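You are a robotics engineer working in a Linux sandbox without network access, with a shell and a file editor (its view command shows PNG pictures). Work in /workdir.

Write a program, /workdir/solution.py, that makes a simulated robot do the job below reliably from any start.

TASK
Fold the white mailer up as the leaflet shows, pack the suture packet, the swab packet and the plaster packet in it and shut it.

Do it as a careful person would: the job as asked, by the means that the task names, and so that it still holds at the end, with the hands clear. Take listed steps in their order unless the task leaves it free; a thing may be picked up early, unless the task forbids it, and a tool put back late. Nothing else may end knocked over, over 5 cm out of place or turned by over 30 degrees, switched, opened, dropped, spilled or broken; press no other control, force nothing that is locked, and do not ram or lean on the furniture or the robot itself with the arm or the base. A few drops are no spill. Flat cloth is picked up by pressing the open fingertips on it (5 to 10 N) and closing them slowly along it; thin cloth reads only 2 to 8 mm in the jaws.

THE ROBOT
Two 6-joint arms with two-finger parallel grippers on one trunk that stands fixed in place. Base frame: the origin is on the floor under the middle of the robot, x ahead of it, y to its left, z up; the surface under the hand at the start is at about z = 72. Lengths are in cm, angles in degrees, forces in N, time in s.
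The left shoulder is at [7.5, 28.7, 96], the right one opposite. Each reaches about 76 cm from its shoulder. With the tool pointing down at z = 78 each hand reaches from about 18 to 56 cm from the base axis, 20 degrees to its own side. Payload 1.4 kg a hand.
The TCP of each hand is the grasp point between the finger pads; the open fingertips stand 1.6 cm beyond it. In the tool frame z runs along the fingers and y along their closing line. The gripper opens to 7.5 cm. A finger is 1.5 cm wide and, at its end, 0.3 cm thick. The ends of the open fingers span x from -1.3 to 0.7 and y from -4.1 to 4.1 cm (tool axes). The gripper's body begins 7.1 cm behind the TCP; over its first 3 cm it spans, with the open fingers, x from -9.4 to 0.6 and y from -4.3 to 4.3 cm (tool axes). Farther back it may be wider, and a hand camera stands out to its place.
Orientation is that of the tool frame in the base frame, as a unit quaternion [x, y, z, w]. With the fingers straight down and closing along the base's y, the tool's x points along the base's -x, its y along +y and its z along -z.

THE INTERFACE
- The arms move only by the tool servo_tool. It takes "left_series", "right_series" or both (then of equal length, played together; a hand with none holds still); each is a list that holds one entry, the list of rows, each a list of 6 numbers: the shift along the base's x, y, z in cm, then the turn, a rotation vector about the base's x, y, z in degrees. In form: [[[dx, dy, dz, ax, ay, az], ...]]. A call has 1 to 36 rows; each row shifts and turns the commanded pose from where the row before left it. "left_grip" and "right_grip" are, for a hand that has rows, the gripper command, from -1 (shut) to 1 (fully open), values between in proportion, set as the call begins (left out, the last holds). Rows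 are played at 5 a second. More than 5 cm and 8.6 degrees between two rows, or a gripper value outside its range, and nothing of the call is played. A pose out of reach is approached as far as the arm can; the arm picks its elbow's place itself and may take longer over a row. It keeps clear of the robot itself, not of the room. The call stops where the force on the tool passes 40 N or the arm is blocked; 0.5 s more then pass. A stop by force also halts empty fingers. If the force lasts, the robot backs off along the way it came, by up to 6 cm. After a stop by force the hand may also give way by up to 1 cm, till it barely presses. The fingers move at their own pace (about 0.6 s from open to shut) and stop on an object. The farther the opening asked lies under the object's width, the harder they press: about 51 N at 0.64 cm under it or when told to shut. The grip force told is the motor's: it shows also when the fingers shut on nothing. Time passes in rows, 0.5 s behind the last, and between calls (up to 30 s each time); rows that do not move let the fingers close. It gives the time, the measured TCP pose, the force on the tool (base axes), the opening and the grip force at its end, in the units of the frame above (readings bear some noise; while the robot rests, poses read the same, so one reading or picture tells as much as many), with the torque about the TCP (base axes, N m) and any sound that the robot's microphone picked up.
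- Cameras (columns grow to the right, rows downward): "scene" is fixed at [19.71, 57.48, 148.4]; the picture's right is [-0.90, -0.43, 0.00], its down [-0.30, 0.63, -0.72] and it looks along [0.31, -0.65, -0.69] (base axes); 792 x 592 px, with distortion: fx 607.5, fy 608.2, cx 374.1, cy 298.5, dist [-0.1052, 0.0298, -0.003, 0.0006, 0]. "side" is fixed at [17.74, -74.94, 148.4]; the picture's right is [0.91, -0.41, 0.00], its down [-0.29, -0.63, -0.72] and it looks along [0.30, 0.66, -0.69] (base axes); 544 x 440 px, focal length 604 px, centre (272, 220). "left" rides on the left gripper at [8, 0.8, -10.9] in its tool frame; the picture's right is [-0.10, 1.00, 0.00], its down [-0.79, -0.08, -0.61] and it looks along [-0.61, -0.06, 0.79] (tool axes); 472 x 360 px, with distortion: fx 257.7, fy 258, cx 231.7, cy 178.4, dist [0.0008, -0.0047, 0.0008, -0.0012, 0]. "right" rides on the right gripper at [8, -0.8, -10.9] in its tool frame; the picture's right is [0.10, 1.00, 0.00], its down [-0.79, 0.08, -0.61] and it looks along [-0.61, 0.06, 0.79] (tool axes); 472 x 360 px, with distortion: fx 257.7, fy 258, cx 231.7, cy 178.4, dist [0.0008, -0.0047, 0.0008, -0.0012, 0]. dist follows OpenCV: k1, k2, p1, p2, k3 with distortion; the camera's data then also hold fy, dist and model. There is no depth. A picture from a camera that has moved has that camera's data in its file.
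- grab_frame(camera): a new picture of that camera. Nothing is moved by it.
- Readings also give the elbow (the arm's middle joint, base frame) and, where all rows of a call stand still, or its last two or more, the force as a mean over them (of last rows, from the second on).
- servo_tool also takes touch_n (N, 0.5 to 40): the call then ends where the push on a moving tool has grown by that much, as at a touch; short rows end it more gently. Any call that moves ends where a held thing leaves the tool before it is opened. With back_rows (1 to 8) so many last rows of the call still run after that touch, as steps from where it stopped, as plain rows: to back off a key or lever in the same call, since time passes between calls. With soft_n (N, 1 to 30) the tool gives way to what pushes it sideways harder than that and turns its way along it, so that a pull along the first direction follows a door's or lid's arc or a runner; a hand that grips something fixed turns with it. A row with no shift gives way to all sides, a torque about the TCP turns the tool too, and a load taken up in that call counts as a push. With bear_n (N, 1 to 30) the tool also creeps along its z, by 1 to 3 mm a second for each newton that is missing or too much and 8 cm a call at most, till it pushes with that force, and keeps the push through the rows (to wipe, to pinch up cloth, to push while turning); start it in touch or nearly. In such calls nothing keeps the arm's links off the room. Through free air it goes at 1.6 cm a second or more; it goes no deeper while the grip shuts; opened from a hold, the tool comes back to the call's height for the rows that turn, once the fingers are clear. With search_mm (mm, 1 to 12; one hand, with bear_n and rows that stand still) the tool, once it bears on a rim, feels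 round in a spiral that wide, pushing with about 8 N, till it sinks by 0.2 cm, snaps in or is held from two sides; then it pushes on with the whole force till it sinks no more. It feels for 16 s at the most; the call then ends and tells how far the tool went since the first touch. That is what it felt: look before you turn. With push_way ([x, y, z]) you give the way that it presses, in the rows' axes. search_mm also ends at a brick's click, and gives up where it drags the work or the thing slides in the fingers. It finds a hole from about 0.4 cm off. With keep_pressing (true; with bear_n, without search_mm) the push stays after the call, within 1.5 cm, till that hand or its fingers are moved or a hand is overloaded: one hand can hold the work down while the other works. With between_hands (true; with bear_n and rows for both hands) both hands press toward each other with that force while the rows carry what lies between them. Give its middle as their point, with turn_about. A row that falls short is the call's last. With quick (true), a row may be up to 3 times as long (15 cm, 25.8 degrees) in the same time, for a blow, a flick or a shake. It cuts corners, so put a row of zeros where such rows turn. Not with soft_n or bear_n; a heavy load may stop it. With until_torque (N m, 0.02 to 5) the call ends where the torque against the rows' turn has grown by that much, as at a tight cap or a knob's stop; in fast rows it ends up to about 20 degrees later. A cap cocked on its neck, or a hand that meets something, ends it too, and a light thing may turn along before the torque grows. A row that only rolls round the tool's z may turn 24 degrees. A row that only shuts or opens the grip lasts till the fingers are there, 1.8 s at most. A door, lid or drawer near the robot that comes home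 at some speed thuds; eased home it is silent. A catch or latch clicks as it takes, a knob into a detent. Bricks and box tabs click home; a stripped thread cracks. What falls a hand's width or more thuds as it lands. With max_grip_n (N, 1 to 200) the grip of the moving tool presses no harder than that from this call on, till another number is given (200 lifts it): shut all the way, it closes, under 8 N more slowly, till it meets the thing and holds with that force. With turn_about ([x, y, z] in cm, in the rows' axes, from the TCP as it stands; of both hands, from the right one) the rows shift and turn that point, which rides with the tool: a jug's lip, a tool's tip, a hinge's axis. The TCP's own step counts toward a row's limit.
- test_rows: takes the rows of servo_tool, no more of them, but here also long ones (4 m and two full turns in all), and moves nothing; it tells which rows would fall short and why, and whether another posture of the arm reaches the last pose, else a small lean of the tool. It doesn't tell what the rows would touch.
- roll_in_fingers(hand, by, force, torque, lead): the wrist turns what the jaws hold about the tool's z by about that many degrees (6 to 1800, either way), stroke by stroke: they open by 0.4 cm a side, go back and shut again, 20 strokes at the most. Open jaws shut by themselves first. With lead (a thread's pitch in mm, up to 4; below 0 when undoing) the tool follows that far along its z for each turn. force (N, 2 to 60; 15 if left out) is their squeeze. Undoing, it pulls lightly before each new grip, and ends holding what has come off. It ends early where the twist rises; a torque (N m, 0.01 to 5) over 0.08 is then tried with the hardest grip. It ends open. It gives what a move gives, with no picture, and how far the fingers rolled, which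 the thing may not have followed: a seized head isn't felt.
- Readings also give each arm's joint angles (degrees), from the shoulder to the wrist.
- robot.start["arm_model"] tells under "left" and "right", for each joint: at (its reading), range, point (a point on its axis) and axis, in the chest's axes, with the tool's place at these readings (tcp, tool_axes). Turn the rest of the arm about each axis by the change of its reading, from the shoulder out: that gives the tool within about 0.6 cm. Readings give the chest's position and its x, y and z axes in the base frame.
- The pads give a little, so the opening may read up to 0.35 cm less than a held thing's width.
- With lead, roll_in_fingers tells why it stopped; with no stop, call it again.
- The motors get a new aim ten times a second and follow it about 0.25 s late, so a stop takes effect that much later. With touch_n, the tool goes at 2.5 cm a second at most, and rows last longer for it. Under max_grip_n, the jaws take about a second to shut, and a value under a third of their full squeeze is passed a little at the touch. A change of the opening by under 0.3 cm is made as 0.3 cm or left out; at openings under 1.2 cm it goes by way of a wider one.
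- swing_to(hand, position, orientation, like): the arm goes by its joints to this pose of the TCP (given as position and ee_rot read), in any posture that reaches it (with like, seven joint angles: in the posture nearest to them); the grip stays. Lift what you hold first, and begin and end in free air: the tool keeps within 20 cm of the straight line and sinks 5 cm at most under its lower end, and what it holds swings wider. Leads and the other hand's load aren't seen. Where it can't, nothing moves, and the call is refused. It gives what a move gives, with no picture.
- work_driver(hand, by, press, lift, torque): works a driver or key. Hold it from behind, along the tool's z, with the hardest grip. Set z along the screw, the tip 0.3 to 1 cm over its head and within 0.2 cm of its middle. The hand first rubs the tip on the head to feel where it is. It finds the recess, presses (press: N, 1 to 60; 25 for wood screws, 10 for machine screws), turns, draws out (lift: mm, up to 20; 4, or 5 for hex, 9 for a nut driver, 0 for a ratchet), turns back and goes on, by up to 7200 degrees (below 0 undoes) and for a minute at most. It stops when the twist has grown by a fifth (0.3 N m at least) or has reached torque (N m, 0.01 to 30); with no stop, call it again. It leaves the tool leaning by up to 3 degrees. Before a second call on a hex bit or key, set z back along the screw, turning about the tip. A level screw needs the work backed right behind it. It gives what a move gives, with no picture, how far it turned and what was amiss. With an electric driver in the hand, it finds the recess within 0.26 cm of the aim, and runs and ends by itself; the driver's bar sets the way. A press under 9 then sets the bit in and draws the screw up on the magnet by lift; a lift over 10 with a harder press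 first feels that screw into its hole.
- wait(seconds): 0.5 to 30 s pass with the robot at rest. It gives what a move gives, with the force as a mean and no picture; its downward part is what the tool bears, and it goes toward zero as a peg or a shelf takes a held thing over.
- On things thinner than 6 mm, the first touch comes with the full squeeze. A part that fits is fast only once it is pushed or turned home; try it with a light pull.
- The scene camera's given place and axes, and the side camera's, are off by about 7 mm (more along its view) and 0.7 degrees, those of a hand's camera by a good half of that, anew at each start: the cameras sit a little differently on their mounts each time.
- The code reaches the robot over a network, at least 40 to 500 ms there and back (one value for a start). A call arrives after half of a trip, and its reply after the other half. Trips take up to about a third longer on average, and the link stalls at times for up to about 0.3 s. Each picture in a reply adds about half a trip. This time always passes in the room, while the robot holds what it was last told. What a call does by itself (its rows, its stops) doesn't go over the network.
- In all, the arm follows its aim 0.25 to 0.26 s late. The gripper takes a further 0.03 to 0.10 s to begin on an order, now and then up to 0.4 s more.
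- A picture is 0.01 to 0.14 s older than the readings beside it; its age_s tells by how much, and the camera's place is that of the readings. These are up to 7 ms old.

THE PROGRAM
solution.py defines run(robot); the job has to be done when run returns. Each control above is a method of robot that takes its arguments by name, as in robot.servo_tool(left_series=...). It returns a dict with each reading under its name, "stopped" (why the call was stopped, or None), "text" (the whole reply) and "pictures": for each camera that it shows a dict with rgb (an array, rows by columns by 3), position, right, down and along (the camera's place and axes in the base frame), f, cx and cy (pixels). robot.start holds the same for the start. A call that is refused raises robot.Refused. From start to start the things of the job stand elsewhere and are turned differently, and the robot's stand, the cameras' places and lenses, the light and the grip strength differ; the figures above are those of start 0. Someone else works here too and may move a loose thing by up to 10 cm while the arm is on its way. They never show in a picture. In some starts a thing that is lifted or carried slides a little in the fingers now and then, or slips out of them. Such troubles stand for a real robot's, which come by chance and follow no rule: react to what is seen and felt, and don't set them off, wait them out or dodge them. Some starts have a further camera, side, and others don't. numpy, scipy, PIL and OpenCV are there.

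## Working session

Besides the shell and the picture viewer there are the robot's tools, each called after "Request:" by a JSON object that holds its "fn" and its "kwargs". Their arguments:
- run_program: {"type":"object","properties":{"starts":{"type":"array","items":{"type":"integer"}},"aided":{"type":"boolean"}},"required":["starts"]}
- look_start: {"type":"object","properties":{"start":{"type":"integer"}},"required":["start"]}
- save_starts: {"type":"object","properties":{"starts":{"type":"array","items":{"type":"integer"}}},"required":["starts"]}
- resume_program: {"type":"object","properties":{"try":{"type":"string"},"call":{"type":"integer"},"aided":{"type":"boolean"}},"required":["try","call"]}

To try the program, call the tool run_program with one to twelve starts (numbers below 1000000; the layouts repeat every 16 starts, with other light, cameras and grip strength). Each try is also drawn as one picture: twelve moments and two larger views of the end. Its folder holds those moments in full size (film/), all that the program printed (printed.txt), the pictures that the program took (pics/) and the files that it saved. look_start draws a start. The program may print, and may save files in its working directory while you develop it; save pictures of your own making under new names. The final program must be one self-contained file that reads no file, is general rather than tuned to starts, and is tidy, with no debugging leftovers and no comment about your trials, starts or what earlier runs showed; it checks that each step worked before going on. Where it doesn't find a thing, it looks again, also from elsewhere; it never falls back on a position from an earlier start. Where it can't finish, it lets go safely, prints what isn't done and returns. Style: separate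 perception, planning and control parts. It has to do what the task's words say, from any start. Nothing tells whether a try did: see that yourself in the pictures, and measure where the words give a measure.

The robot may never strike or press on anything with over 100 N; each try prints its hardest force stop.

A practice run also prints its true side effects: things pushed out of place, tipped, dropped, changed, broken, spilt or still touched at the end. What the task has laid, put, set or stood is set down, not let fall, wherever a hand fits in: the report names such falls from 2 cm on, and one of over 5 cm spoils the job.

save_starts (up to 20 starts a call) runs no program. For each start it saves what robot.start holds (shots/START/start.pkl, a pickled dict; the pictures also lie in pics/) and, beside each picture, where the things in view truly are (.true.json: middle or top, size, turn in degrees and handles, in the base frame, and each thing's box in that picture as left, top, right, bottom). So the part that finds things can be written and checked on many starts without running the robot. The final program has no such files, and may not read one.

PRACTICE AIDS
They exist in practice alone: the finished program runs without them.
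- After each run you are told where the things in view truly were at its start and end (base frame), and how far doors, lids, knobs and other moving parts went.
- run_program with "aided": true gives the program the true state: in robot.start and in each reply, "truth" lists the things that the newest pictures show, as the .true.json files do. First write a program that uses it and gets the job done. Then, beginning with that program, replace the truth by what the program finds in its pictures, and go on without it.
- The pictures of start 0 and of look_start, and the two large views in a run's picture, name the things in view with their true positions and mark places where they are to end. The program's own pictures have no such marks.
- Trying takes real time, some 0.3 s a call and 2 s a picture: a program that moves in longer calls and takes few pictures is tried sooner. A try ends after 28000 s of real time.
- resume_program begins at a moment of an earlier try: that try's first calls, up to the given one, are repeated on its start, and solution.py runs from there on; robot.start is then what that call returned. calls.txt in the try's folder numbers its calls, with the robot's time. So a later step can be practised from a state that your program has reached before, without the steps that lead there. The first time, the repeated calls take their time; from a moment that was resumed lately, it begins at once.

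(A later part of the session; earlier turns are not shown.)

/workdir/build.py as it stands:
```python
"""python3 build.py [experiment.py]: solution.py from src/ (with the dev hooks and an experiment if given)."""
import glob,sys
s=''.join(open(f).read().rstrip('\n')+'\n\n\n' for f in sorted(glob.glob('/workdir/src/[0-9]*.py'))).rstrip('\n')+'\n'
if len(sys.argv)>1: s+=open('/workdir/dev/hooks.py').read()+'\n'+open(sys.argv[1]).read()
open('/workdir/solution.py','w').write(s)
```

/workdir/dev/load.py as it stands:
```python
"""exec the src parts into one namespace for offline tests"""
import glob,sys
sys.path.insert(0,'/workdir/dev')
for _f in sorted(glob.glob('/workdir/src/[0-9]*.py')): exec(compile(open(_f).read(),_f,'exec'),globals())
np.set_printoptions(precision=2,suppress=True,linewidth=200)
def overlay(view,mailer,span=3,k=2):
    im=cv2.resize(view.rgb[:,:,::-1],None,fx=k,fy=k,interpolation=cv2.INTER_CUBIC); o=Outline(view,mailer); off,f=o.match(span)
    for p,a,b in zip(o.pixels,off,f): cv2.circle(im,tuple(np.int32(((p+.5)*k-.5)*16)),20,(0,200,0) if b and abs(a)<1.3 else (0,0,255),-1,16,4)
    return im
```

```bash
cd /workdir; cat src/60_moves.py
```

```text
# ======================================================================================
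# Control: the moves of the hands on the mailer and the packets
# ======================================================================================

SIDE_WALL_U = -1.5      # where the fingers work on a side wall, clear of the standing lid
LID_V = -1.5            # ... and on the lid
LID_PITCH = 35          # of a hand at the standing lid, which is near the end of its reach
ROLLING = 3.2           # the opening of fingers that roll a side wall over


class Moves:
    def __init__(self, robot):
        self.crew = Crew(robot)
        self.mailer, self.pins = None, {}

    def place(self, side):
        return Place(self.mailer, side)

    def pinch_fold(self, pinch, now):
        """Rolls up a flap that is folded by `now`, without pulling on the rest of the blank."""
        crew, side, root = self.crew, pinch.side, pinch.root(now)
        hand, dip = crew.hands[side], pinch.dip if now < 5 else -1

        def pressing(share, opening, force=24, pace=STEADY, dip=0):
            return hand.eased(pinch.waypoint(self.mailer, root, share, opening, force, pace, dip), 10.5 - share)

        first = pressing(0, OPEN, 0, SLOW, dip)
        crew.swing(raised(first, 8), openings={side: OPEN})
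        crew.approach(raised(first, 1.5))
        crew.follow(first, replace(first, push=24 * DOWN))
        root[:2] = self.place(side).local(hand.point(first.at))[:2]
        crew.follow(pressing(0, OPEN - 0.6, pace=0.1, dip=dip), openings={side: 0},
                    max_grip_n=pinch.bite if now < 5 else 9, rest=3)
        if now < 20:
            crew.follow(pressing(0.5, hand.opening - 0.3), pressing(1, hand.opening - 0.8, 16))
        else:
            for share in (0.17, 0.33, 0.5, 0.67, 0.83, 1, 1, 1, 1, 1):
                narrower = max(hand.opening - 0.9, 0)
                crew.follow(pressing(share, max(hand.opening - 0.5, 0), 24 - 8 * share),
                            openings={side: narrower}, max_grip_n=12)
        for share, force in ((0.9, 5), (0.7, 2), (0.4, 0)):
            wider = min(hand.opening + 2, OPEN)
            crew.follow(pressing(share, wider, force, 2), openings={side: wider}, max_grip_n=200)
            root += 0.3 * pinch.inward
        crew.follow(raised(pressing(0.2, OPEN, 0), 1.5), raised(pressing(0.1, OPEN, 0, 2), 9), openings={side: OPEN})
        self.stand_by(side)

    def stand_by(self, *sides):
        mailer = facing_robot(self.mailer, 8)
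        self.crew.swing(*(standby(Place(mailer, side)) for side in sides), openings=dict.fromkeys(sides, OPEN))

    def pin(self, side, point, turn, force=20, opening=0):
        """Holds the mailer down with the fingertips."""
        crew, at = self.crew, self.place(side)
        goal = at(point, turn, SLOW, at=lowest(turn))
        crew.swing(raised(goal, 12), openings={side: opening})
        crew.approach(replace(raised(goal, 1.5), pace=STEADY))
        crew.follow(goal, replace(goal, push=force * DOWN))
        self.pins[side] = point, turn, goal.at, force

    def unpin(self, side):
        _, turn, corner, _ = self.pins.pop(side)
        at = self.place(side)
        goal = at(at.local(self.crew.hands[side].point(corner)), turn, SLOW, at=corner)
        self.crew.follow(goal, raised(goal, 1.5), replace(raised(goal, 12), pace=FAST))
        self.stand_by(side)

    @contextmanager
    def holding(self, side, let_go):
        """While one hand holds, the other works. After trouble, that one backs off before the first lets go."""
        try:
            yield
        except Trouble:
            self.back_off(-side)
            raise
        finally:
            let_go(side)

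    def pinned(self, side, *how):
        self.pin(side, *how)
        return self.holding(side, self.unpin)

    def push_along(self, there, back, meanwhile=lambda: None):
        side = there[0].side
        self.crew.swing(there[0], openings={side: 0})
        self.crew.follow(*there, rest=4)
        meanwhile()
        self.crew.follow(*back)
        self.stand_by(side)

    def drag(self, side, shift):
        """Presses the fingertips on the middle of the flat blank and draws it along the table."""
        turn = posture(145)
        self.pin(side, MIDDLE, rotation([0, 0, -side * self.mailer.yaw]) @ turn, 10, OPEN)
        first = Waypoint(side, self.crew.hands[side].point(lowest(turn)), self.crew.hands[side].pose()[1],
                         9 * DOWN + 3 * unit(shift), lowest(turn), 0.8)
        last = replace(first, point=first.point + shift)
        self.mailer = self.mailer.moved_to(*self.mailer.pose + 0.8 * shift)
        self.crew.follow(first, last, replace(last, push=3 * DOWN))
        self.unpin(side)

    def look_from(self, *poses):
        """The views of the hands' cameras from these poses."""
        views = []
        for goal in poses:
            self.crew.swing(goal, openings={goal.side: OPEN})
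            views.append(self.crew.look(goal.side))
        return views

    def come_over_ears(self, side):
        at = self.place(side)
        self.crew.swing(at((-4, 19, 16), posture(180, 10, -30)), at((-2, 14, 11), EDGES_DOWN), openings={side: OPEN})

    def draw_front_wall(self, side):
        """Presses the edge of one finger on the front ear and draws the front wall upright by it.

        Gives a move that lays both fingers on the ears, or None if the finger has slipped off.
        """
        crew, at, hand, folds = self.crew, self.place(side), self.crew.hands[side], self.mailer.folds
        stages = np.linspace((folds[FRONT], folds[part(side, "front ear")]), (84, 84), 4)
        first, *way = (on_front_ear(at, *stage) for stage in stages)
        crew.approach(replace(first, point=first.point + at.axes @ [-1, 0, 2.2], pace=STEADY), raised(first, 1),
                      openings={side: EAR_SPAN}, max_grip_n=200)
        crew.follow(replace(first, push=at.axes @ [1.5, 0, 0]), replace(first, push=at.axes @ [3, 0, -8]))
        higher = np.clip(hand.point(first.at)[2] - first.point[2], -0.5, 0.5)
        if (hand.point(first.at) - first.point) @ at.axes[:, 0] < -0.9:
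            return None
        pushes = [3, 0, -11], [2, 0, -14], [0, 0, -14]
        crew.follow(*(replace(raised(goal, higher), push=at.axes @ push) for goal, push in zip(way, pushes)))
        off = hand.point(first.at) - raised(way[-1], higher).point

        def hold_ears(wall, opening):
            goal = raised(on_both_ears(at, wall, opening), higher)
            crew.follow(replace(goal, push=19 * DOWN), openings={side: opening}, max_grip_n=15)

        return hold_ears if off[2] > -0.7 and abs(off @ at.axes[:, 0]) < 1.4 else None

    def lift_off_ears(self, side):
        at, hand = self.place(side), self.crew.hands[side]
        goal = at(at.local(hand.point(EDGE)), EDGES_DOWN, SLOW, at=EDGE)
        self.crew.follow(goal, replace(raised(goal, max(TABLE_Z + 9 - goal.point[2], 0)), pace=0.7))

    def let_go_of_ears(self, side):
        at = self.place(side)
        self.lift_off_ears(side)
        self.crew.follow(at((-2, 14, 11), EDGES_DOWN, 2))
        self.crew.swing(at((-4, 19, 16), posture(180, 10, -30)))
        self.stand_by(side)

    def lift_side_wall(self, side):
        """Takes the inner wall by its faces and lifts it, which raises the outer wall."""
        crew, at = self.crew, self.place(side)
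        outer, top, inner = (part(side, name) for name in ("outer wall", "wall top", "inner wall"))
        now, bent = self.mailer.folds[outer], self.mailer.bend(side)

        def at_wall(rise, bend, lever, gap=0.0, opening=0.0, pace=STEADY):
            turn = posture(180, 28, max(rise + bend, np.interp(lever, (4.5, 5.2, 8), (35, 45, 50))) - 90)
            point = at.behind(inner, (SIDE_WALL_U, 16.3 + lever), gap, {outer: rise, top: 0, inner: bend})
            return at(np.maximum(point, [-np.inf, -np.inf, 0.7]), turn, pace, at=fingertip(turn, -1, opening))

        bend = max(bent, 35 - now)
        first = at_wall(now, bent, 8, 1.35, 3.2)
        crew.swing(raised(first, 6), openings={side: 3.2})
        crew.approach(raised(first, 1.5))
        crew.follow(first, at_wall(now, bent, 5.2, 1.2, 3.2),
                    at_wall(now, bend, 4.5, 0, 3.2), at_wall(now, bend, 2.5, 0, 3.2))
        crew.follow(at_wall(now + 12, bend, 2.5, opening=0.3), openings={side: 0}, max_grip_n=12, rest=3)
        if crew.hands[side].opening < 0.1:
            raise Trouble("the inner wall is not between the fingers")
        most = np.clip(105 - bent, 50, 72)
        rises = steps(min(now + 20, most), most, 10)
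        bends = np.minimum(np.interp(rises, (15, most), (bend, max(bent, 20))), 112 - rises)
        crew.follow(*(at_wall(*stage, 2.5, opening=0.3) for stage in zip(rises, bends)))
        crew.follow(at_wall(40, max(bent, 15), 3.5, 0.5, 4), openings={side: 4}, max_grip_n=200)
        crew.follow(at_wall(40, max(bent, 15), 9, 1.5, 4, 2))
        self.stand_by(side)

    def astride(self, side, v, z, force=0, pace=0.7):
        """Waypoint of fingers on both sides of a side wall."""
        return self.place(side)((SIDE_WALL_U, v, z), posture(180, 28), pace, force * DOWN)

    def on_outer_wall(self, side, v, z, lean, inward=0, down=0, pace=0.5, opening=ROLLING):
        """Waypoint of the lower one of two leaning fingers; the upper one reaches over the wall's top."""
        turn = posture(180, 28, -lean)
        return self.place(side)((SIDE_WALL_U, v, z), turn, pace, (0, -inward, -down), fingertip(turn, -1, opening))

    def roll_side_wall(self, side):
        """Pushes the outer wall upright and begins to roll the inner wall over the ears."""
        crew, at, leaning = self.crew, self.place(side), posture(180, 28, -58)
        outer, inner = part(side, "outer wall"), part(side, "inner wall")

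        def behind(name, v, rise, finger, opening):
            point = at.behind(name, (SIDE_WALL_U, v), 0.1, {outer: rise, inner: max(self.mailer.folds[inner], 20)})
            return at(point, leaning, at=fingertip(leaning, finger, opening))

        if self.mailer.bend(side) > 80:
            now = self.mailer.folds[outer]
            up = [behind(outer, 14.5, rise, -1, ROLLING) for rise in steps(now, max(now, 80), 15)]
            outside = replace(up[0], point=up[0].point + at.axes @ [0, 2.5, 0.5], pace=2)
            crew.swing(backed(outside, 5), openings={side: ROLLING})
            crew.approach(outside)
        else:
            up = [behind(inner, 18.5, rise, 1, ROLLING) for rise in (60, 75, 80)]
            outside = at((SIDE_WALL_U, 23.6, 1.2), posture(180, 28, -35))  # the front ear may hold the wall down flat
            crew.swing(raised(outside, 10), openings={side: 0})
            crew.approach(replace(raised(outside, 1.5), pace=2))
            crew.follow(outside, at((SIDE_WALL_U, 20.6, 1.1), posture(180, 28, -46)),
                        at((SIDE_WALL_U, 18.2, 1.6), leaning),
                        *(behind(inner, 18.5, rise, 1, 0) for rise in (28, 45, 52)))
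        crew.follow(*up, self.on_outer_wall(side, 9.4, 5.2, 58, 2), openings={side: ROLLING}, rest=2, max_grip_n=200)

    def press_ridge(self, side, home):
        """The upper finger presses on the wall's narrow top, so that its crease gives and not only the inner wall's.

        The hand rights itself as it presses, which makes the inner wall help.
        """
        crew, on_ridge = self.crew, self.on_outer_wall(side, 9.6, 3.6, 58, 0, 12)
        crew.follow(self.on_outer_wall(side, 9.6, 4.5, 58, 0, 6), on_ridge)
        _, v, z = self.place(side).local(crew.hands[side].point(on_ridge.at))
        for lean, opening, lower, force in ((58, ROLLING, 0.4, 28), (50, 2.7, 0.1, 27), (42, 2.2, -0.1, 26)):
            with suppress(FellShort):
                crew.follow(self.on_outer_wall(side, v, z - lower, lean, 1.5, force, opening=opening),
                            openings={side: opening})
            if crew.clicks >= home:
                break
            if crew.hands[side].point(on_ridge.at)[2] < TABLE_Z + 1.5:
                raise Trouble("the fingers have slipped off the side wall")
        crew.follow(self.on_outer_wall(side, 9.5, 3.4, lean - 3, 0, 6, 2, opening))
        crew.follow(self.on_outer_wall(side, 9.6, 3, 25, 0, 2, STEADY), openings={side: ROLLING})

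    def stroke_side_wall(self, side, opening, home):
        """Squeezes the two layers of a side wall together and slides down them, which draws the tabs into their slots.

        So light a squeeze comes out differently each time, and is taken anew till the fingers can slide with it.
        """
        crew, hand = self.crew, self.crew.hands[side]
        crew.follow(self.astride(side, 8.7, 1.6), openings={side: 2})
        for _ in range(5):
            crew.follow(self.astride(side, 9, 1.6), openings={side: 1.5})
            crew.grip(side, opening)
            if crew.clicks >= home:
                return
            if 7 < hand.squeeze < 18:
                break
            opening -= 0.04 * (hand.squeeze <= 7)
        if hand.squeeze < 2 and hand.opening < 0.7:
            raise Trouble("the side wall is not between the fingers")
        with suppress(FellShort):
            crew.follow(hand.eased(self.astride(side, 9, 1.3, min(2 * hand.squeeze, 30)), 11.3), rest=3)
        crew.follow(self.astride(side, 9, hand.point()[2] - TABLE_Z, 5))

    def seat_side_wall(self, side):
        """Works on a rolled side wall till its tabs click home. Tells whether both did."""
        crew, home = self.crew, self.crew.clicks + 2
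        sprung_back = {part(side, "outer wall"): 51, part(side, "wall top"): 42, part(side, "inner wall"): 66}
        for attempt in range(3):
            with suppress(FellShort):       # card that snaps through may jolt a hand to a stop
                if attempt:
                    crew.follow(self.astride(side, 8.4, 2.2), openings={side: ROLLING})
                    crew.follow(self.on_outer_wall(side, 9.6, 3.4, 25, 1, pace=STEADY),
                                self.on_outer_wall(side, 9.4, 5, 58, 2, pace=STEADY))
                self.press_ridge(side, home)
                self.mailer = self.mailer.with_folds(sprung_back)
                crew.follow(self.astride(side, 8.2, 1.6))
                for opening in (0.79, 0.76):
                    if crew.clicks < home:
                        self.stroke_side_wall(side, opening, home)
            if crew.clicks >= home:
                break
        for opening, v in ((3.5, 8.7), (5.5, 8.5), (OPEN, 8.5)):
            with suppress(FellShort):
                crew.follow(self.astride(side, v, 2.8), openings={side: opening})
        crew.follow(self.astride(side, 8.5, 7), self.astride(side, 9, 11), self.astride(side, 14, 14, pace=FAST))
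        return crew.clicks >= home

    def slide(self, way, arrived):
        """Takes the standing front wall between the fingers and slides the mailer along by it."""
        crew, first, last = self.crew, way[0], way[-1]
        crew.swing(raised(first, 8), openings={first.side: 5})
        crew.approach(replace(backed(first, 4), pace=2), first)
        if not 0.1 < crew.grip(first.side, 0, 25) < 1:
            raise Trouble("the front wall is not between the fingers")
        self.mailer = arrived
        crew.follow(*(raised(goal, 0.2) for goal in way), last)
        crew.grip(first.side, 5, rest=2)
        crew.follow(backed(last, 4), replace(raised(last, 8), pace=FAST))

    def check_hold(self, side, packet):
        if abs(self.crew.hands[side].opening - packet.width) > 0.8:
            raise Trouble(f"the {packet.name} is not in the fingers")

    def take_packet(self, packet, grasp):
        crew = self.crew
        crew.approach(replace(backed(grasp, 3), pace=2))
        crew.follow(grasp)
        crew.grip(grasp.side, 0, 10)
        self.check_hold(grasp.side, packet)
        crew.follow(raised(grasp, 4))
        self.check_hold(grasp.side, packet)

    def set_down(self, packet, goal):
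        crew = self.crew
        crew.approach(replace(raised(goal, 4), pace=2))
        self.check_hold(goal.side, packet)
        crew.follow(goal)
        crew.grip(goal.side, OPEN, 10, rest=2)
        crew.follow(raised(goal, 3), replace(backed(goal, 9), pace=2))

    def rake(self, side, packet):
        """Draws a packet that is too far off toward the hand's shoulder."""
        x, y, _ = [packet.x, packet.y, 0] - self.crew.hands[side].arm.points[0]
        at, turn = Place(Mailer(packet.x, packet.y, np.degrees(np.arctan2(y, x))), side), posture(90, 0, 47)
        far = max(at.local(corner)[0] for corner in packet.corners())
        behind, near = at((min(far + 1.5, 69 - np.hypot(x, y)), 0, 0.8), turn), at((far - 10, 0, 0.8), turn)
        self.crew.swing(raised(near, 9), openings={side: 0})
        self.crew.approach(raised(behind, 3))
        self.crew.follow(behind, near, raised(near, 9))
        x, y, _ = at((-9, 0, 0), turn).point
        return replace(packet, x=x, y=y)

    def put_in(self, side, packet, pitch):
        """Lays the packet that a hand holds into the box, at its level."""
        crew, at, turn = self.crew, self.place(side), posture(90, max(pitch, -5), 17)
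        above = at((-1, 0.5, 11), turn, 2, at=PADS)
        crew.swing(at((-3, 27, 11), turn, at=PADS))
        self.check_hold(side, packet)
        crew.approach(above)
        self.check_hold(side, packet)
        crew.follow(at((1.5 - 0.2 * packet.level, 0.5, 1.9 + packet.level), turn, at=PADS))
        crew.grip(side, packet.width + 0.8, 10, rest=2)
        crew.follow(replace(above, pace=STEADY))

    def look_inside(self, side):
        crew, at, turn = self.crew, self.place(side), posture(90, 13, 15)
        crew.follow(at((-1.5, 0.5, 12), turn, 2, at=PADS), openings={side: 5.5}, max_grip_n=200)
        view = crew.look(side)
        crew.follow(at((-3, 16, 14), turn, FAST, at=PADS))
        return view

    def on_tuck_flap(self, side, fold, lid=None, gap=0.0, v=2, push=(0, 0, 0), pace=STEADY):
        """Waypoint of fingers that hold the tuck flap from above, if it and the lid were folded so."""
        at, folds = self.place(side), self.mailer.folds
        lid = folds[LID] if lid is None else lid
        point = at.behind(TUCK, (23.7 + gap, v), -CARD / 2, {TUCK: fold, LID: lid})
        return at(point, posture(90, LID_PITCH, folds[BACK] + lid + fold - 90), pace, push)

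    def hold_lid(self, side):
        """Comes to the tuck flap from the side, edge on, and grips it."""
        crew, now = self.crew, self.mailer.folds[TUCK]
        crew.swing(self.place(side)((0, 19, 22), posture(90, LID_PITCH)), self.on_tuck_flap(side, now, gap=2, v=15),
                   openings={side: 5})
        crew.approach(self.on_tuck_flap(side, now, gap=2, v=11.5))
        hold = self.on_tuck_flap(side, now)
        crew.follow(self.on_tuck_flap(side, now, gap=2, v=4, pace=1.5), hold)
        if crew.grip(side, 0, 40) < 0.1:
            raise Trouble("the tuck flap is not between the fingers")
        if (crew.hands[side].point() - hold.point) @ hold.turn[:, 2] > 1:
            raise Trouble("the fingers have sunk to the tuck flap's crease")
        crew.follow(replace(hold, push=8 * DOWN))

    def let_go_of_lid(self, side, fold, lid=None):
        crew = self.crew
        crew.follow(self.on_tuck_flap(side, fold, lid))
        crew.grip(side, 4.5, rest=2)
        crew.follow(self.on_tuck_flap(side, fold, lid, 2.5, 3), self.on_tuck_flap(side, fold, lid, 2.5, 16, pace=2))
        crew.swing(self.place(side)((-2, 19, 21), posture(90, LID_PITCH)))
        self.stand_by(side)

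    def bend_tuck_flap(self, side):
        """With the tuck flap in the fingers: folds it, then eases the lid's stiff crease by leaning the lid forward."""
        now, lid = self.mailer.folds[TUCK], self.mailer.folds[LID]
        self.crew.follow(*(self.on_tuck_flap(side, fold, np.interp(fold, (40, 120), (lid, -28)),
                                             push=np.interp(fold, (30, 60), (8, 2)) * DOWN)
                           for fold in [*steps(now, 120, 10), 90, 65]))
        self.crew.follow(*(self.on_tuck_flap(side, 58 - 0.6 * fold, max(fold, lid), push=(-onward, 0, -4))
                           for fold, onward in ((0, 0), (10, 3), (20, 3), (30, 2), (38, 1))))
        self.let_go_of_lid(side, 56, max(16, lid))

    def on_side_wall(self, side, point, opening, push=(0, 0, 0), pace=SLOW):
        """Waypoint of the upper one of two leaning fingers."""
        turn = posture(180, 28, -50)
        return self.place(side)(point, turn, pace, push, fingertip(turn, 1, opening))

    def pin_side_wall(self, side):
        """Holds the box down with one fingertip on top of a side wall; the other one finds the wall's outer face."""
        crew, top = self.crew, np.array([1, 8.7, HEIGHT + CARD])
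        crew.swing(self.on_side_wall(side, top + [0, 6, 5], 1.2), openings={side: 1.2})
        crew.approach(self.on_side_wall(side, top + [0, 1.2, 0.5], 1.2, pace=STEADY))
        crew.follow(self.on_side_wall(side, top, 1.2), self.on_side_wall(side, top, 1.2, (0, -1, -16)))

    def let_go_of_side_wall(self, side):
        """The wall is wedged between the fingers, so they stop pressing before they open, and open before they rise."""
        crew = self.crew
        top = self.place(side).local(crew.hands[side].point(self.on_side_wall(side, np.zeros(3), 1.2).at))
        for opening, height, force in ((1.2, 0, 2), (2.7, 0.3, 0), (4.2, 0.5, 0)):
            crew.follow(self.on_side_wall(side, top + [0, 0, height], opening, force * DOWN, STEADY),
                        openings={side: opening})
        crew.follow(*(self.on_side_wall(side, top + shift, 4.2, pace=pace)
                      for shift, pace in (([0, 0.6, 1.2], SLOW), ([0, 2.5, 3], STEADY), ([0, 7, 5], FAST))))
        self.stand_by(side)

    def on_lid(self, side, lid, lean, opening, gap=0.0, force=3):
        """Waypoint of the rear finger on the lid, if that leant by `lid` from the upright."""
        at, turn = self.place(side), posture(90, LID_PITCH, lean)
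        point = at.behind(LID, (17.5, LID_V), gap, {LID: lid + 90 - self.mailer.folds[BACK]})
        return at(point, turn, 0.6, force * DOWN, fingertip(turn, -1, opening))

    def lower_lid(self, side, radius=9.55):
        """One finger keeps the tuck flap bent enough to pass the front wall while the other brings the lid down."""
        crew, at, hand = self.crew, self.place(side), self.crew.hands[side]
        back = self.mailer.folds[BACK] - 90
        now, bent = back + self.mailer.folds[LID], self.mailer.folds[TUCK]
        hinge = at.behind(LID, (11.72, LID_V), -CARD / 2, {})

        def polar(which):
            u, _, z = at.local(hand.point(fingertip(hand.pose()[1], which, hand.opening) * [1, side, 1])) - hinge
            return np.hypot(u, z), np.degrees(np.arctan2(-u, z))

        turn, widest = posture(90, LID_PITCH), 5.8
        over = [at(at.behind(TUCK, (26.4, LID_V), 0, {TUCK: fold, LID: now - back + 0.15 * (fold - bent)}), turn, 0.6,
                   rotation([0, -30, 0]) @ [0, 0, -2], fingertip(turn, 1, widest)) for fold in steps(bent, 108, 12)]
        first = replace(over[0], push=np.zeros(3))
        crew.swing(replace(first, point=first.point + at.axes @ [0, 12, 2.5]), openings={side: widest})
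        crew.approach(replace(raised(first, 2), pace=2))
        crew.follow(first, *over[1:])
        inward, onward = 2.3, 1.5
        for angles in ((52, 60, 68, 75, 81, 85, 85), (75, 70, 70, 81, 85, 85)):
            for angle in angles:
                turn, about_hinge = posture(90, LID_PITCH, np.clip(angle - 66, 0, 14)), rotation([0, -angle, 0])
                opening = max(hand.opening - 0.4, 4.4)
                crew.follow(at(hinge + about_hinge @ [0, 0, radius], turn, 0.7, about_hinge @ [-onward, 0, -inward],
                               fingertip(turn, 1, opening)), openings={side: opening})
                distance, reached = polar(1)
                inward = np.clip(inward + 1.2 * (distance - radius) - 0.15, -1, 4.5)
                onward = np.clip(onward + 0.3 * (angle - reached), 0, 7)
            if polar(-1)[1] > 61:
                break
            radius, inward, onward = radius - 0.5, inward + 0.5, 1.5
        else:
            raise Trouble("the lid does not come down")
        crew.follow(self.on_lid(side, 71, 14, 5.4, force=6), openings={side: 5.4})
        crew.follow(self.on_lid(side, 74, 3, 6, force=6), self.on_lid(side, 78, 0, 7, force=6), openings={side: 7})

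    def come_onto_lid(self, side):
        goal = self.on_lid(side, self.mailer.folds[BACK] + self.mailer.folds[LID] - 90, 0, 7, force=0)
        self.crew.swing(raised(goal, 8), openings={side: 7})
        self.crew.follow(goal)

    def press_lid_home(self, side):
        shut = self.on_lid(side, 90, 0, 7)
        self.crew.follow(shut, replace(shut, push=12 * DOWN), rest=3)
        self.crew.follow(shut, self.on_lid(side, 90, 0, 7, 2, 0), replace(self.on_lid(side, 90, 0, 7, 10, 0), pace=2))
        self.stand_by(side)

    def back_off(self, *sides):
        """Lets go of whatever these hands hold or press, and takes them up and out of the way."""
        for side in sides:
            hand = self.crew.hands[side]
            hand.forget_plan()
            here = Waypoint(side, hand.point(), hand.pose()[1], np.zeros(3), TIP, STEADY)
            clear = backed(here, 4)
            clear = replace(raised(clear, max(TABLE_Z + 14 - clear.point[2], 0)), pace=2)
            opening = min(hand.opening + 2.5, OPEN)
            for goal in (here, backed(here, 4), clear) if here.point[2] < TABLE_Z + 16 else ():
                with suppress(Trouble):
                    self.crew.follow(goal, openings={side: opening}, max_grip_n=200)
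        for side in sorted(sides, key=lambda side: -side * self.crew.hands[side].point()[1]):
            with suppress(Trouble):
                self.stand_by(side)
```

```bash
cd /workdir; cat src/70_job.py
```

```text
# ======================================================================================
# The job
# ======================================================================================

SIDE_PIN = (0, 18, CARD), posture(90, 38), 22, OPEN     # on a side wall that still lies flat
FLOOR_PIN = (-1, 3.6, CARD), posture(90, 30, 8), 15
STEEP_PIN = (0, 4.2, CARD), posture(90, 13), 15         # clear of a side wall that is half raised
LIGHT_PIN = *FLOOR_PIN[:2], 12                          # leaves room under the force limit for the jolts of locking
SQUARE = np.array([88, 87.3])       # front and back wall: if they lean farther out, their ears bar a side wall


class Job(Moves):
    def __init__(self, robot):
        super().__init__(robot)
        self.station = None     # the pose (x, y, yaw) in which the mailer is worked on
        self.bare = None        # the cells of the table's map on which a packet may be put
        self.packets = {packet.name: packet for packet in PACKETS}      # those outside the box
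        self.put_aside = set()  # names of packets
        self.doubts = dict.fromkeys(SIDES, 3)       # goes that a side wall gets while its tabs aren't heard to click
        self.other_dips = cycle((0, -1, 1))         # so that a pinch that fails isn't repeated just so
        self.stirred = {}       # creases that were worked on since the last survey, and their likely folds

    def fold(self, name):
        return self.mailer.folds[name]

    def do(self):
        self.achieve("finding the blank", lambda: self.station is not None, self.get_bearings)
        for side in SIDES:
            self.work("creasing an inner wall", lambda: self.mailer.bend(side) > 15, self.crease_inner_wall, side,
                      tries=5)
        self.work("raising the front wall", lambda: self.fold(FRONT) > 72, self.raise_front_wall)
        self.work("raising the back wall", lambda: self.fold(BACK) > 70, self.raise_back_wall, tries=5)
        self.station[0] = max(self.station[0], LEAST_X)
        for side in SIDES:
            self.work("folding the ears in", lambda: not self.open_ears(side), self.fold_ears, side)
        for side in (RIGHT, LEFT):
            self.work("locking a side wall", lambda: self.is_seated(side), self.lock_side_wall, side, tries=6)
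        self.station[1] = 0
        for name in list(self.packets):
            self.work(f"packing the {name}", lambda: name not in self.packets, self.pack, name, tries=6)
        self.achieve("shutting the lid", self.is_shut, self.shut)

    def achieve(self, what, done, step, *arguments, tries=4):
        """Repeats a step till its result is seen."""
        for _ in range(tries):
            if done():
                return
            try:
                step(*arguments)
            except Trouble as trouble:
                print(f"{what}: {trouble}")
                self.recover()
        if not done():
            raise GiveUp(what)

    def work(self, what, done, step, *arguments, tries=4):
        """The same for a step that needs the mailer at the work place."""
        def in_place():
            self.lay_straight()
            step(*arguments)

        self.achieve(what, done, in_place, tries=tries)

    def recover(self):
        if self.station is not None:
            self.back_off(*SIDES)
            try:
                self.survey(*SIDES)
            except Trouble as trouble:
                raise GiveUp("finding the mailer again") from trouble

    # ---- Looking

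    def get_bearings(self):
        """Finds the blank, calibrates the arms and cameras on it, and chooses the work place."""
        crew = self.crew
        crew.swing(*map(parked, SIDES), openings=dict.fromkeys(SIDES, OPEN))
        blank = self.search_blank()
        views = [self.look_from(*calibration_looks(blank, side), parked(side)) for side in SIDES]
        self.mailer = calibrate_arms([crew.hands[side].arm for side in SIDES], views, blank)
        if self.mailer is None:
            raise Trouble("the hands' cameras disagree about the blank")
        for name in crew.fixed_cameras:
            view = crew.look(name)
            aim_roughly(view, self.mailer, 3.2)
            if fit_edges([view], self.mailer, (8, 5, 3, 3), camera=(1, 1)).support.sum() > 100:
                crew.fixed_poses[name] = view.position, view.axes
        views = self.look_over_table()
        round_packets = cells_under([packet.corners() for packet in self.known_packets()], 3)
        self.bare = bare_table(views, self.mailer) | round_packets
        edge = max(table_edge(view, self.mailer) for view in views)
        self.bare &= MAP_X > edge + 1
        self.station = work_place(self.bare, self.mailer, edge)
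        self.stand_by(*SIDES)
        self.survey(*SIDES)

    def search_blank(self):
        fits = [find_blank(self.crew.look(name)) for name in self.crew.fixed_cameras]
        if max(fit.support.sum() for fit in fits) < 120:
            fits += [find_blank(view) for side in SIDES for view in self.look_from(*table_looks(side))]
        best = max(fits, key=lambda fit: fit.support.sum())
        if best.support.sum() < 60:
            raise Trouble("the blank is not in sight")
        return best.mailer

    def look_over_table(self):
        """Notes where the packets are that can be seen from afar; gives the hands' views."""
        views = [view for side in SIDES for view in self.look_from(*table_looks(side))]
        fixed = [self.crew.look(name) for name in self.crew.fixed_poses]
        for name, packet in self.packets.items():
            found, _ = min((find_packet(view, packet) for view in views + fixed), key=lambda match: match[1])
            self.packets[name] = found or replace(packet, x=np.nan)
        return views

    def survey(self, *sides):
        """Measures the mailer's place and folds with the cameras of these hands, which stand by."""
        views = [self.crew.look(side) for side in sides]
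        fit = track_mailer(views, self.mailer, self.stirred)
        if fit.share < 0.62 and len(sides) > 1:
            views += self.look_from(*(second_look(facing_robot(self.mailer), side) for side in sides))
            self.stand_by(*sides)
            fit = track_mailer(views, self.mailer, self.stirred)
        if fit.share < 0.5:
            raise Trouble("the mailer is not seen clearly")
        self.mailer, self.stirred = fit.mailer, {}

    # ---- The packets

    def known_packets(self):
        return [packet for packet in self.packets.values() if not np.isnan(packet.x)]

    def reach_for(self, name):
        """Brings a hand over a packet, till its camera shows the packet where it was expected. Gives the grasp."""
        for _ in range(6):
            if np.isnan(self.packets[name].x):
                self.look_over_table()
            packet = self.packets[name]
            if np.isnan(packet.x):
                raise Trouble(f"the {name} is not in sight")
            side = LEFT if packet.y > 0 else RIGHT
            arm = self.crew.hands[side].arm
            grasp = packet_grasp(arm, side, packet, self.mailer)
            if grasp is None:
                self.packets[name] = replace(packet, x=np.nan)
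                self.packets[name] = self.rake(side, packet)
                continue
            for height in (0, 9):
                found, misfit = find_packet(*self.look_from(raised(backed(grasp[0], 9), height)), packet)
                if found:
                    break
            self.packets[name] = found or replace(packet, x=np.nan)
            if found and np.hypot(found.x - packet.x, found.y - packet.y) < (1.5 if misfit < 0.3 else 0.7):
                if abs(wrapped(found.yaw - packet.yaw, 180)) < 12:
                    return moved_along(grasp[0], packet, found), grasp[1]
        raise Trouble(f"the {name} can't be reached")

    @contextmanager
    def carrying(self, name):
        """Holds a packet; if the way fails with the packet still in the fingers, it is put back."""
        grasp, pitch = self.reach_for(name)
        packet = self.packets[name]
        try:
            self.take_packet(packet, grasp)
            yield grasp, pitch
        except Trouble:
            if abs(self.crew.hands[grasp.side].opening - packet.width) < 0.8:
                self.crew.swing(raised(grasp, 9))
                self.set_down(packet, grasp)
            raise

    def move_aside(self, name, needed):
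        with self.carrying(name) as (grasp, pitch):
            side, packet = grasp.side, self.packets[name]
            others = [other for other in self.known_packets() if other.name != name]
            spot = packet_spot(self.crew.hands[side].arm, side, packet, pitch, needed, others, self.bare)
            self.set_down(packet, laid_down(side, spot, pitch))
            self.packets[name] = spot
            self.put_aside.add(name)
        self.crew.swing(parked(side))

    def pack(self, name):
        side, level = LEFT, CARD + PACKET_HEIGHT * (len(PACKETS) - len(self.packets))
        try:
            with self.carrying(name) as (grasp, pitch):
                side = grasp.side
                self.crew.follow(replace(raised(grasp, 9), pace=2))
                self.put_in(side, replace(self.packets[name], level=level), pitch)
        except Trouble as trouble:
            print(f"packing the {name}: {trouble}")
            self.recover()
        if shows_inside(self.look_inside(side), self.mailer, replace(self.packets[name], level=level)):
            del self.packets[name]
        self.stand_by(*SIDES)
        self.survey(*SIDES)

    # ---- The work place

    def is_in_place(self):
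        """The side walls are locked in a narrower range of places than the rest of the work needs."""
        x, y, yaw = self.mailer.pose - self.station
        slack = 1.7 if all(map(self.is_seated, SIDES)) else 1
        near = -1 < x < 1.6 * slack and abs(y) < 2.5 * slack and abs(wrapped(yaw)) < 5.5 * slack
        return near and self.fold(FRONT) > 55

    def lay_straight(self):
        self.achieve("laying the mailer straight", self.is_in_place, self.put_in_place, tries=24)

    def put_in_place(self):
        """One step toward the work place: the way is cleared, the front wall raised, and the mailer slid by that."""
        needed = needed_room(self.mailer, self.station)
        in_the_way = [name for name in self.packets if self.is_in_the_way(name, needed)]
        for name in in_the_way:
            self.achieve(f"moving the {name} aside", lambda: not self.is_in_the_way(name, needed),
                         self.move_aside, name, needed)
        if not in_the_way:
            arms = {side: hand.arm for side, hand in self.crew.hands.items()}
            if self.fold(FRONT) > 55:
                way, arrived = slide_by_front_wall(arms, self.mailer, self.station)
                self.make_room_for(way[0].side)
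                self.slide(way, arrived)
            elif pinch := front_wall_pinch(arms, self.mailer):
                self.make_room_for(pinch.side)
                self.stirred[FRONT] = 23 if self.fold(FRONT) < 15 else 80
                self.pinch_fold(replace(pinch, dip=pinch.dip + next(self.other_dips)), self.fold(FRONT))
            else:
                side = LEFT if self.mailer.y > 0 else RIGHT
                self.make_room_for(side)
                self.drag(side, shift_into_reach(arms, self.mailer, self.station))
        self.stand_by(*SIDES)
        self.survey(*SIDES)

    def make_room_for(self, side):
        self.crew.swing(out_of_the_way(-side))

    def is_in_the_way(self, name, needed):
        packet = self.packets[name]
        return np.isnan(packet.x) or lies_in(packet, core(needed) if name in self.put_aside else needed)

    # ---- Folding

    def crease_inner_wall(self, side):
        """While the wall lies flat: bends it up a little, so that a finger gets under it later."""
        self.stirred[part(side, "inner wall")] = 22
        pinch = Pinch(side, (0, 16.3), 180, 1, 6.2, pitch=(5, 10), most_inset=0.6, bite=12)
        self.pinch_fold(pinch, self.mailer.bend(side))
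        self.survey(side)

    def push(self, side, way, name, likely):
        self.stirred[name] = likely
        self.push_along(*way(self.place(side)))
        self.survey(side)

    def raise_front_wall(self):
        with self.pinned(RIGHT, *SIDE_PIN):
            self.push(LEFT, front_wall_way, FRONT, 80)

    def raise_back_wall(self):
        with self.pinned(RIGHT, *SIDE_PIN):
            if self.fold(BACK) < 8:
                self.stirred[BACK] = 15
                self.pinch_fold(Pinch(LEFT, (HALF_DEPTH, 10.8), 90, 1, 6.0, tilt=42), self.fold(BACK))
                self.survey(LEFT)
            if self.fold(BACK) >= 8:
                self.push(LEFT, back_wall_way, BACK, 78)
        self.survey(*SIDES)

    def open_ears(self, side):
        return [name for name in ("front ear", "back ear") if self.fold(part(side, name)) < 66]

    def fold_ears(self, side):
        with self.pinned(-side, *(FLOOR_PIN if self.mailer.is_locked(-side) else SIDE_PIN)):
            for name in self.open_ears(side):
                if name == "front ear":
                    self.stirred[FRONT] = 68      # the push leans the wall out
                    self.push(side, front_ear_way, part(side, name), 86)
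                else:
                    self.push(side, back_ear_way, part(side, name), 78)
        self.survey(*SIDES)

    def draw_walls_square(self, side):
        """Has a hand hold the front and back walls upright by its side's ears. Lifts it again if that fails."""
        ears, outer = [part(side, "front ear"), part(side, "back ear")], part(-side, "outer wall")
        self.pin(-side, *STEEP_PIN)
        if not (hold_ears := self.draw_front_wall(side)):
            self.lift_off_ears(side)
        self.unpin(-side)
        if hold_ears:
            wall, opening = 84, EAR_SPAN
            self.push_along(*back_wall_upright_way(self.place(-side), min(self.fold(BACK) - 5, 55)),
                            meanwhile=partial(hold_ears, wall, opening))
            for _ in range(5):
                self.stirred.update({FRONT: 87, BACK: 87, outer: self.fold(outer), **dict.fromkeys(ears, 82)})
                self.survey(-side)
                short = np.maximum(SQUARE - [self.fold(FRONT), self.fold(BACK)], 0)
                if short.max() < 2.2:
                    return True
                if short.max() > 9 or opening < 4.5:
                    break
                short = np.minimum(short, 7)
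                wall, opening = wall + short[0], opening - 0.107 * short.sum()
                hold_ears(wall, opening)
            self.lift_off_ears(side)
        self.stirred.update({FRONT: 74, BACK: 68, **dict.fromkeys(ears, 76)})
        self.survey(-side)
        return False

    @contextmanager
    def walls_square(self, side):
        self.come_over_ears(side)
        with self.holding(side, self.let_go_of_ears):
            if not any(self.draw_walls_square(side) for _ in range(3)):
                raise Trouble("the walls don't come square")
            yield

    def raise_side_wall(self, side):
        outer, inner = part(side, "outer wall"), part(side, "inner wall")
        with self.pinned(-side, *FLOOR_PIN):
            self.stirred.update({outer: 32, inner: self.fold(inner)})
            self.lift_side_wall(side)
        self.survey(*SIDES)

    def is_seated(self, side):
        return self.mailer.is_locked(side) and self.doubts[side] <= 0

    def lock_side_wall(self, side):
        outer, top, inner = (part(side, name) for name in ("outer wall", "wall top", "inner wall"))
        for other in SIDES:
            if self.fold(part(other, "outer wall")) < 20:
                self.work("folding the ears in", lambda: not self.open_ears(other), self.fold_ears, other)
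        self.work("raising a side wall", lambda: self.fold(outer) > 18, self.raise_side_wall, side)
        with self.pinned(-side, *LIGHT_PIN) if self.mailer.is_locked(-side) else self.walls_square(-side):
            locked = {outer: 90, top: 90, inner: 90}
            self.stirred.update(locked)
            self.roll_side_wall(side)
            self.doubts[side] -= 1
            if self.seat_side_wall(side):
                self.mailer, self.stirred, self.doubts[side] = self.mailer.with_folds(locked), {}, 0
            self.stand_by(side)
        self.stirred.update({FRONT: 84, BACK: 84})
        self.survey(*SIDES)

    # ---- Shutting

    def is_shut(self):
        """The lid stays level only with its tuck flap inside."""
        return self.fold(BACK) + self.fold(LID) > 172

    def fold_wing(self, side):
        self.hold_lid(-side)
        self.stirred.update({LID: self.fold(LID), part(side, "lid wing"): 94})
        with self.holding(-side, lambda holder: self.let_go_of_lid(holder, self.fold(TUCK))):
            self.push_along(*wing_way(self.place(side)))
        self.survey(*SIDES)

    def fold_tuck_flap(self):
        self.pin_side_wall(RIGHT)
        with self.holding(RIGHT, self.let_go_of_side_wall):
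            self.hold_lid(LEFT)
            self.stirred.update({LID: 15, TUCK: 54})
            self.bend_tuck_flap(LEFT)
        self.survey(*SIDES)

    def shut(self):
        if self.fold(LID) < 55:
            self.lay_straight()
            for side in SIDES:
                self.work("folding a wing in", lambda: self.fold(part(side, "lid wing")) > 86, self.fold_wing, side)
            self.work("folding the tuck flap", lambda: self.fold(TUCK) > 40, self.fold_tuck_flap)
            self.stirred.update({LID: 91, TUCK: 90})
            self.pin_side_wall(RIGHT)
            with self.holding(RIGHT, self.let_go_of_side_wall):
                self.lower_lid(LEFT)
        else:
            self.stirred[LID] = 91
            self.come_onto_lid(LEFT)
        self.press_lid_home(LEFT)
        self.survey(*SIDES)


def run(robot):
    job = Job(robot)
    try:
        job.do()
        print("The mailer is folded, packed and shut.")
    except GiveUp as step:
        print(f"Not done: {step}, and what comes after it.")
    with suppress(Trouble):
        job.crew.swing(*map(parked, SIDES), openings=dict.fromkeys(SIDES, OPEN))
```

```bash
cd /workdir; python3 build.py; cd tmp; timeout 500 python3 r3.py 3 w 2>&1 | tail -15; cd ..; cat dev/e8.py; cat dev/resume.txt
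```

```text
3 t1862 x42 drag1 pin1,5.5,90,20 slide1>0 slide1>0 p13 p13 p13 {('lock_side_wall', 'fb2', 'fb2'): 1.3, ('lock_side_wall', 'fb2', 'fa2'): 1.4, ('lock_side_wall', 'fb2', 'fb3'): 1.3} box 9 ()
import time
_track=track_mailer
def track_mailer(views,before,stirred):
    t=time.process_time(); fit=_track(views,before,stirred); track_mailer.last=f'{len(views)}v {time.process_time()-t:.1f}s {fit.share:.2f}/{fit.expected.sum():.0f}'; return fit
_survey=Job.survey
OVERRIDE=False
def _checked_survey(self,*sides):
    spy=self.crew.robot; lost=None
    try: _survey(self,*sides)
    except Trouble as e: lost=e
    if not spy.truth or getattr(spy.job,'frame',None) is None:
        spy.say(spy.n,'SEEN',track_mailer.last,self.mailer.pose,*[f'{short(n)}={v:.0f}' for n,v in self.mailer.folds.items() if abs(v)>3],'LOST' if lost else '')
        if lost: raise lost
        return
    T,M,ages=spy.true_mailer(),self.mailer,spy.ages(); d=(M.origin-T.origin)@about_z(T.yaw); dy=wrapped(M.yaw-T.yaw)
    far=SIDE_NAME[-sides[0]] if len(sides)==1 else '#'
    err={n:whole_fold(M,n)-whole_fold(T,n) for n in FLAPS if ages[n]<len(sides) and not n.startswith(far)}
    wrong=[n for n,e in err.items() if abs(e)>15]; off=np.linalg.norm(d)>.9 or abs(dy)>3.5
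    spy.say(spy.n,'SEEN',track_mailer.last,f'd {d[0]:.2f} {d[1]:.2f} {dy:.1f}',*[f'{short(n)}{whole_fold(T,n):.0f}{e:+.0f}' for n,e in err.items() if abs(e)>3.5],'WRONG' if wrong or off else '','LOST' if lost else '')
    if OVERRIDE and (wrong or off or lost):
        self.mailer=replace(T,folds={n:T.folds[n] if ages[n]<len(sides) else M.folds[n] for n in CREASES}); self.stirred={}
    elif lost: raise lost
Job.survey=_checked_survey
_take=Crew.take
def _timed_take(self,reply):
    if reply.get('t',0)>2000 and not getattr(self,'late',0): self.late=1; raise GiveUp('dev time limit')
    return _take(self,reply)
Crew.take=_timed_take
057_start102 400 packing shutting
```

```bash
cd /workdir; python3 build.py dev/e8.py; rm -rf tmp/src_ctx23; cp -r src tmp/src_ctx23
```

```text
(no output)
```

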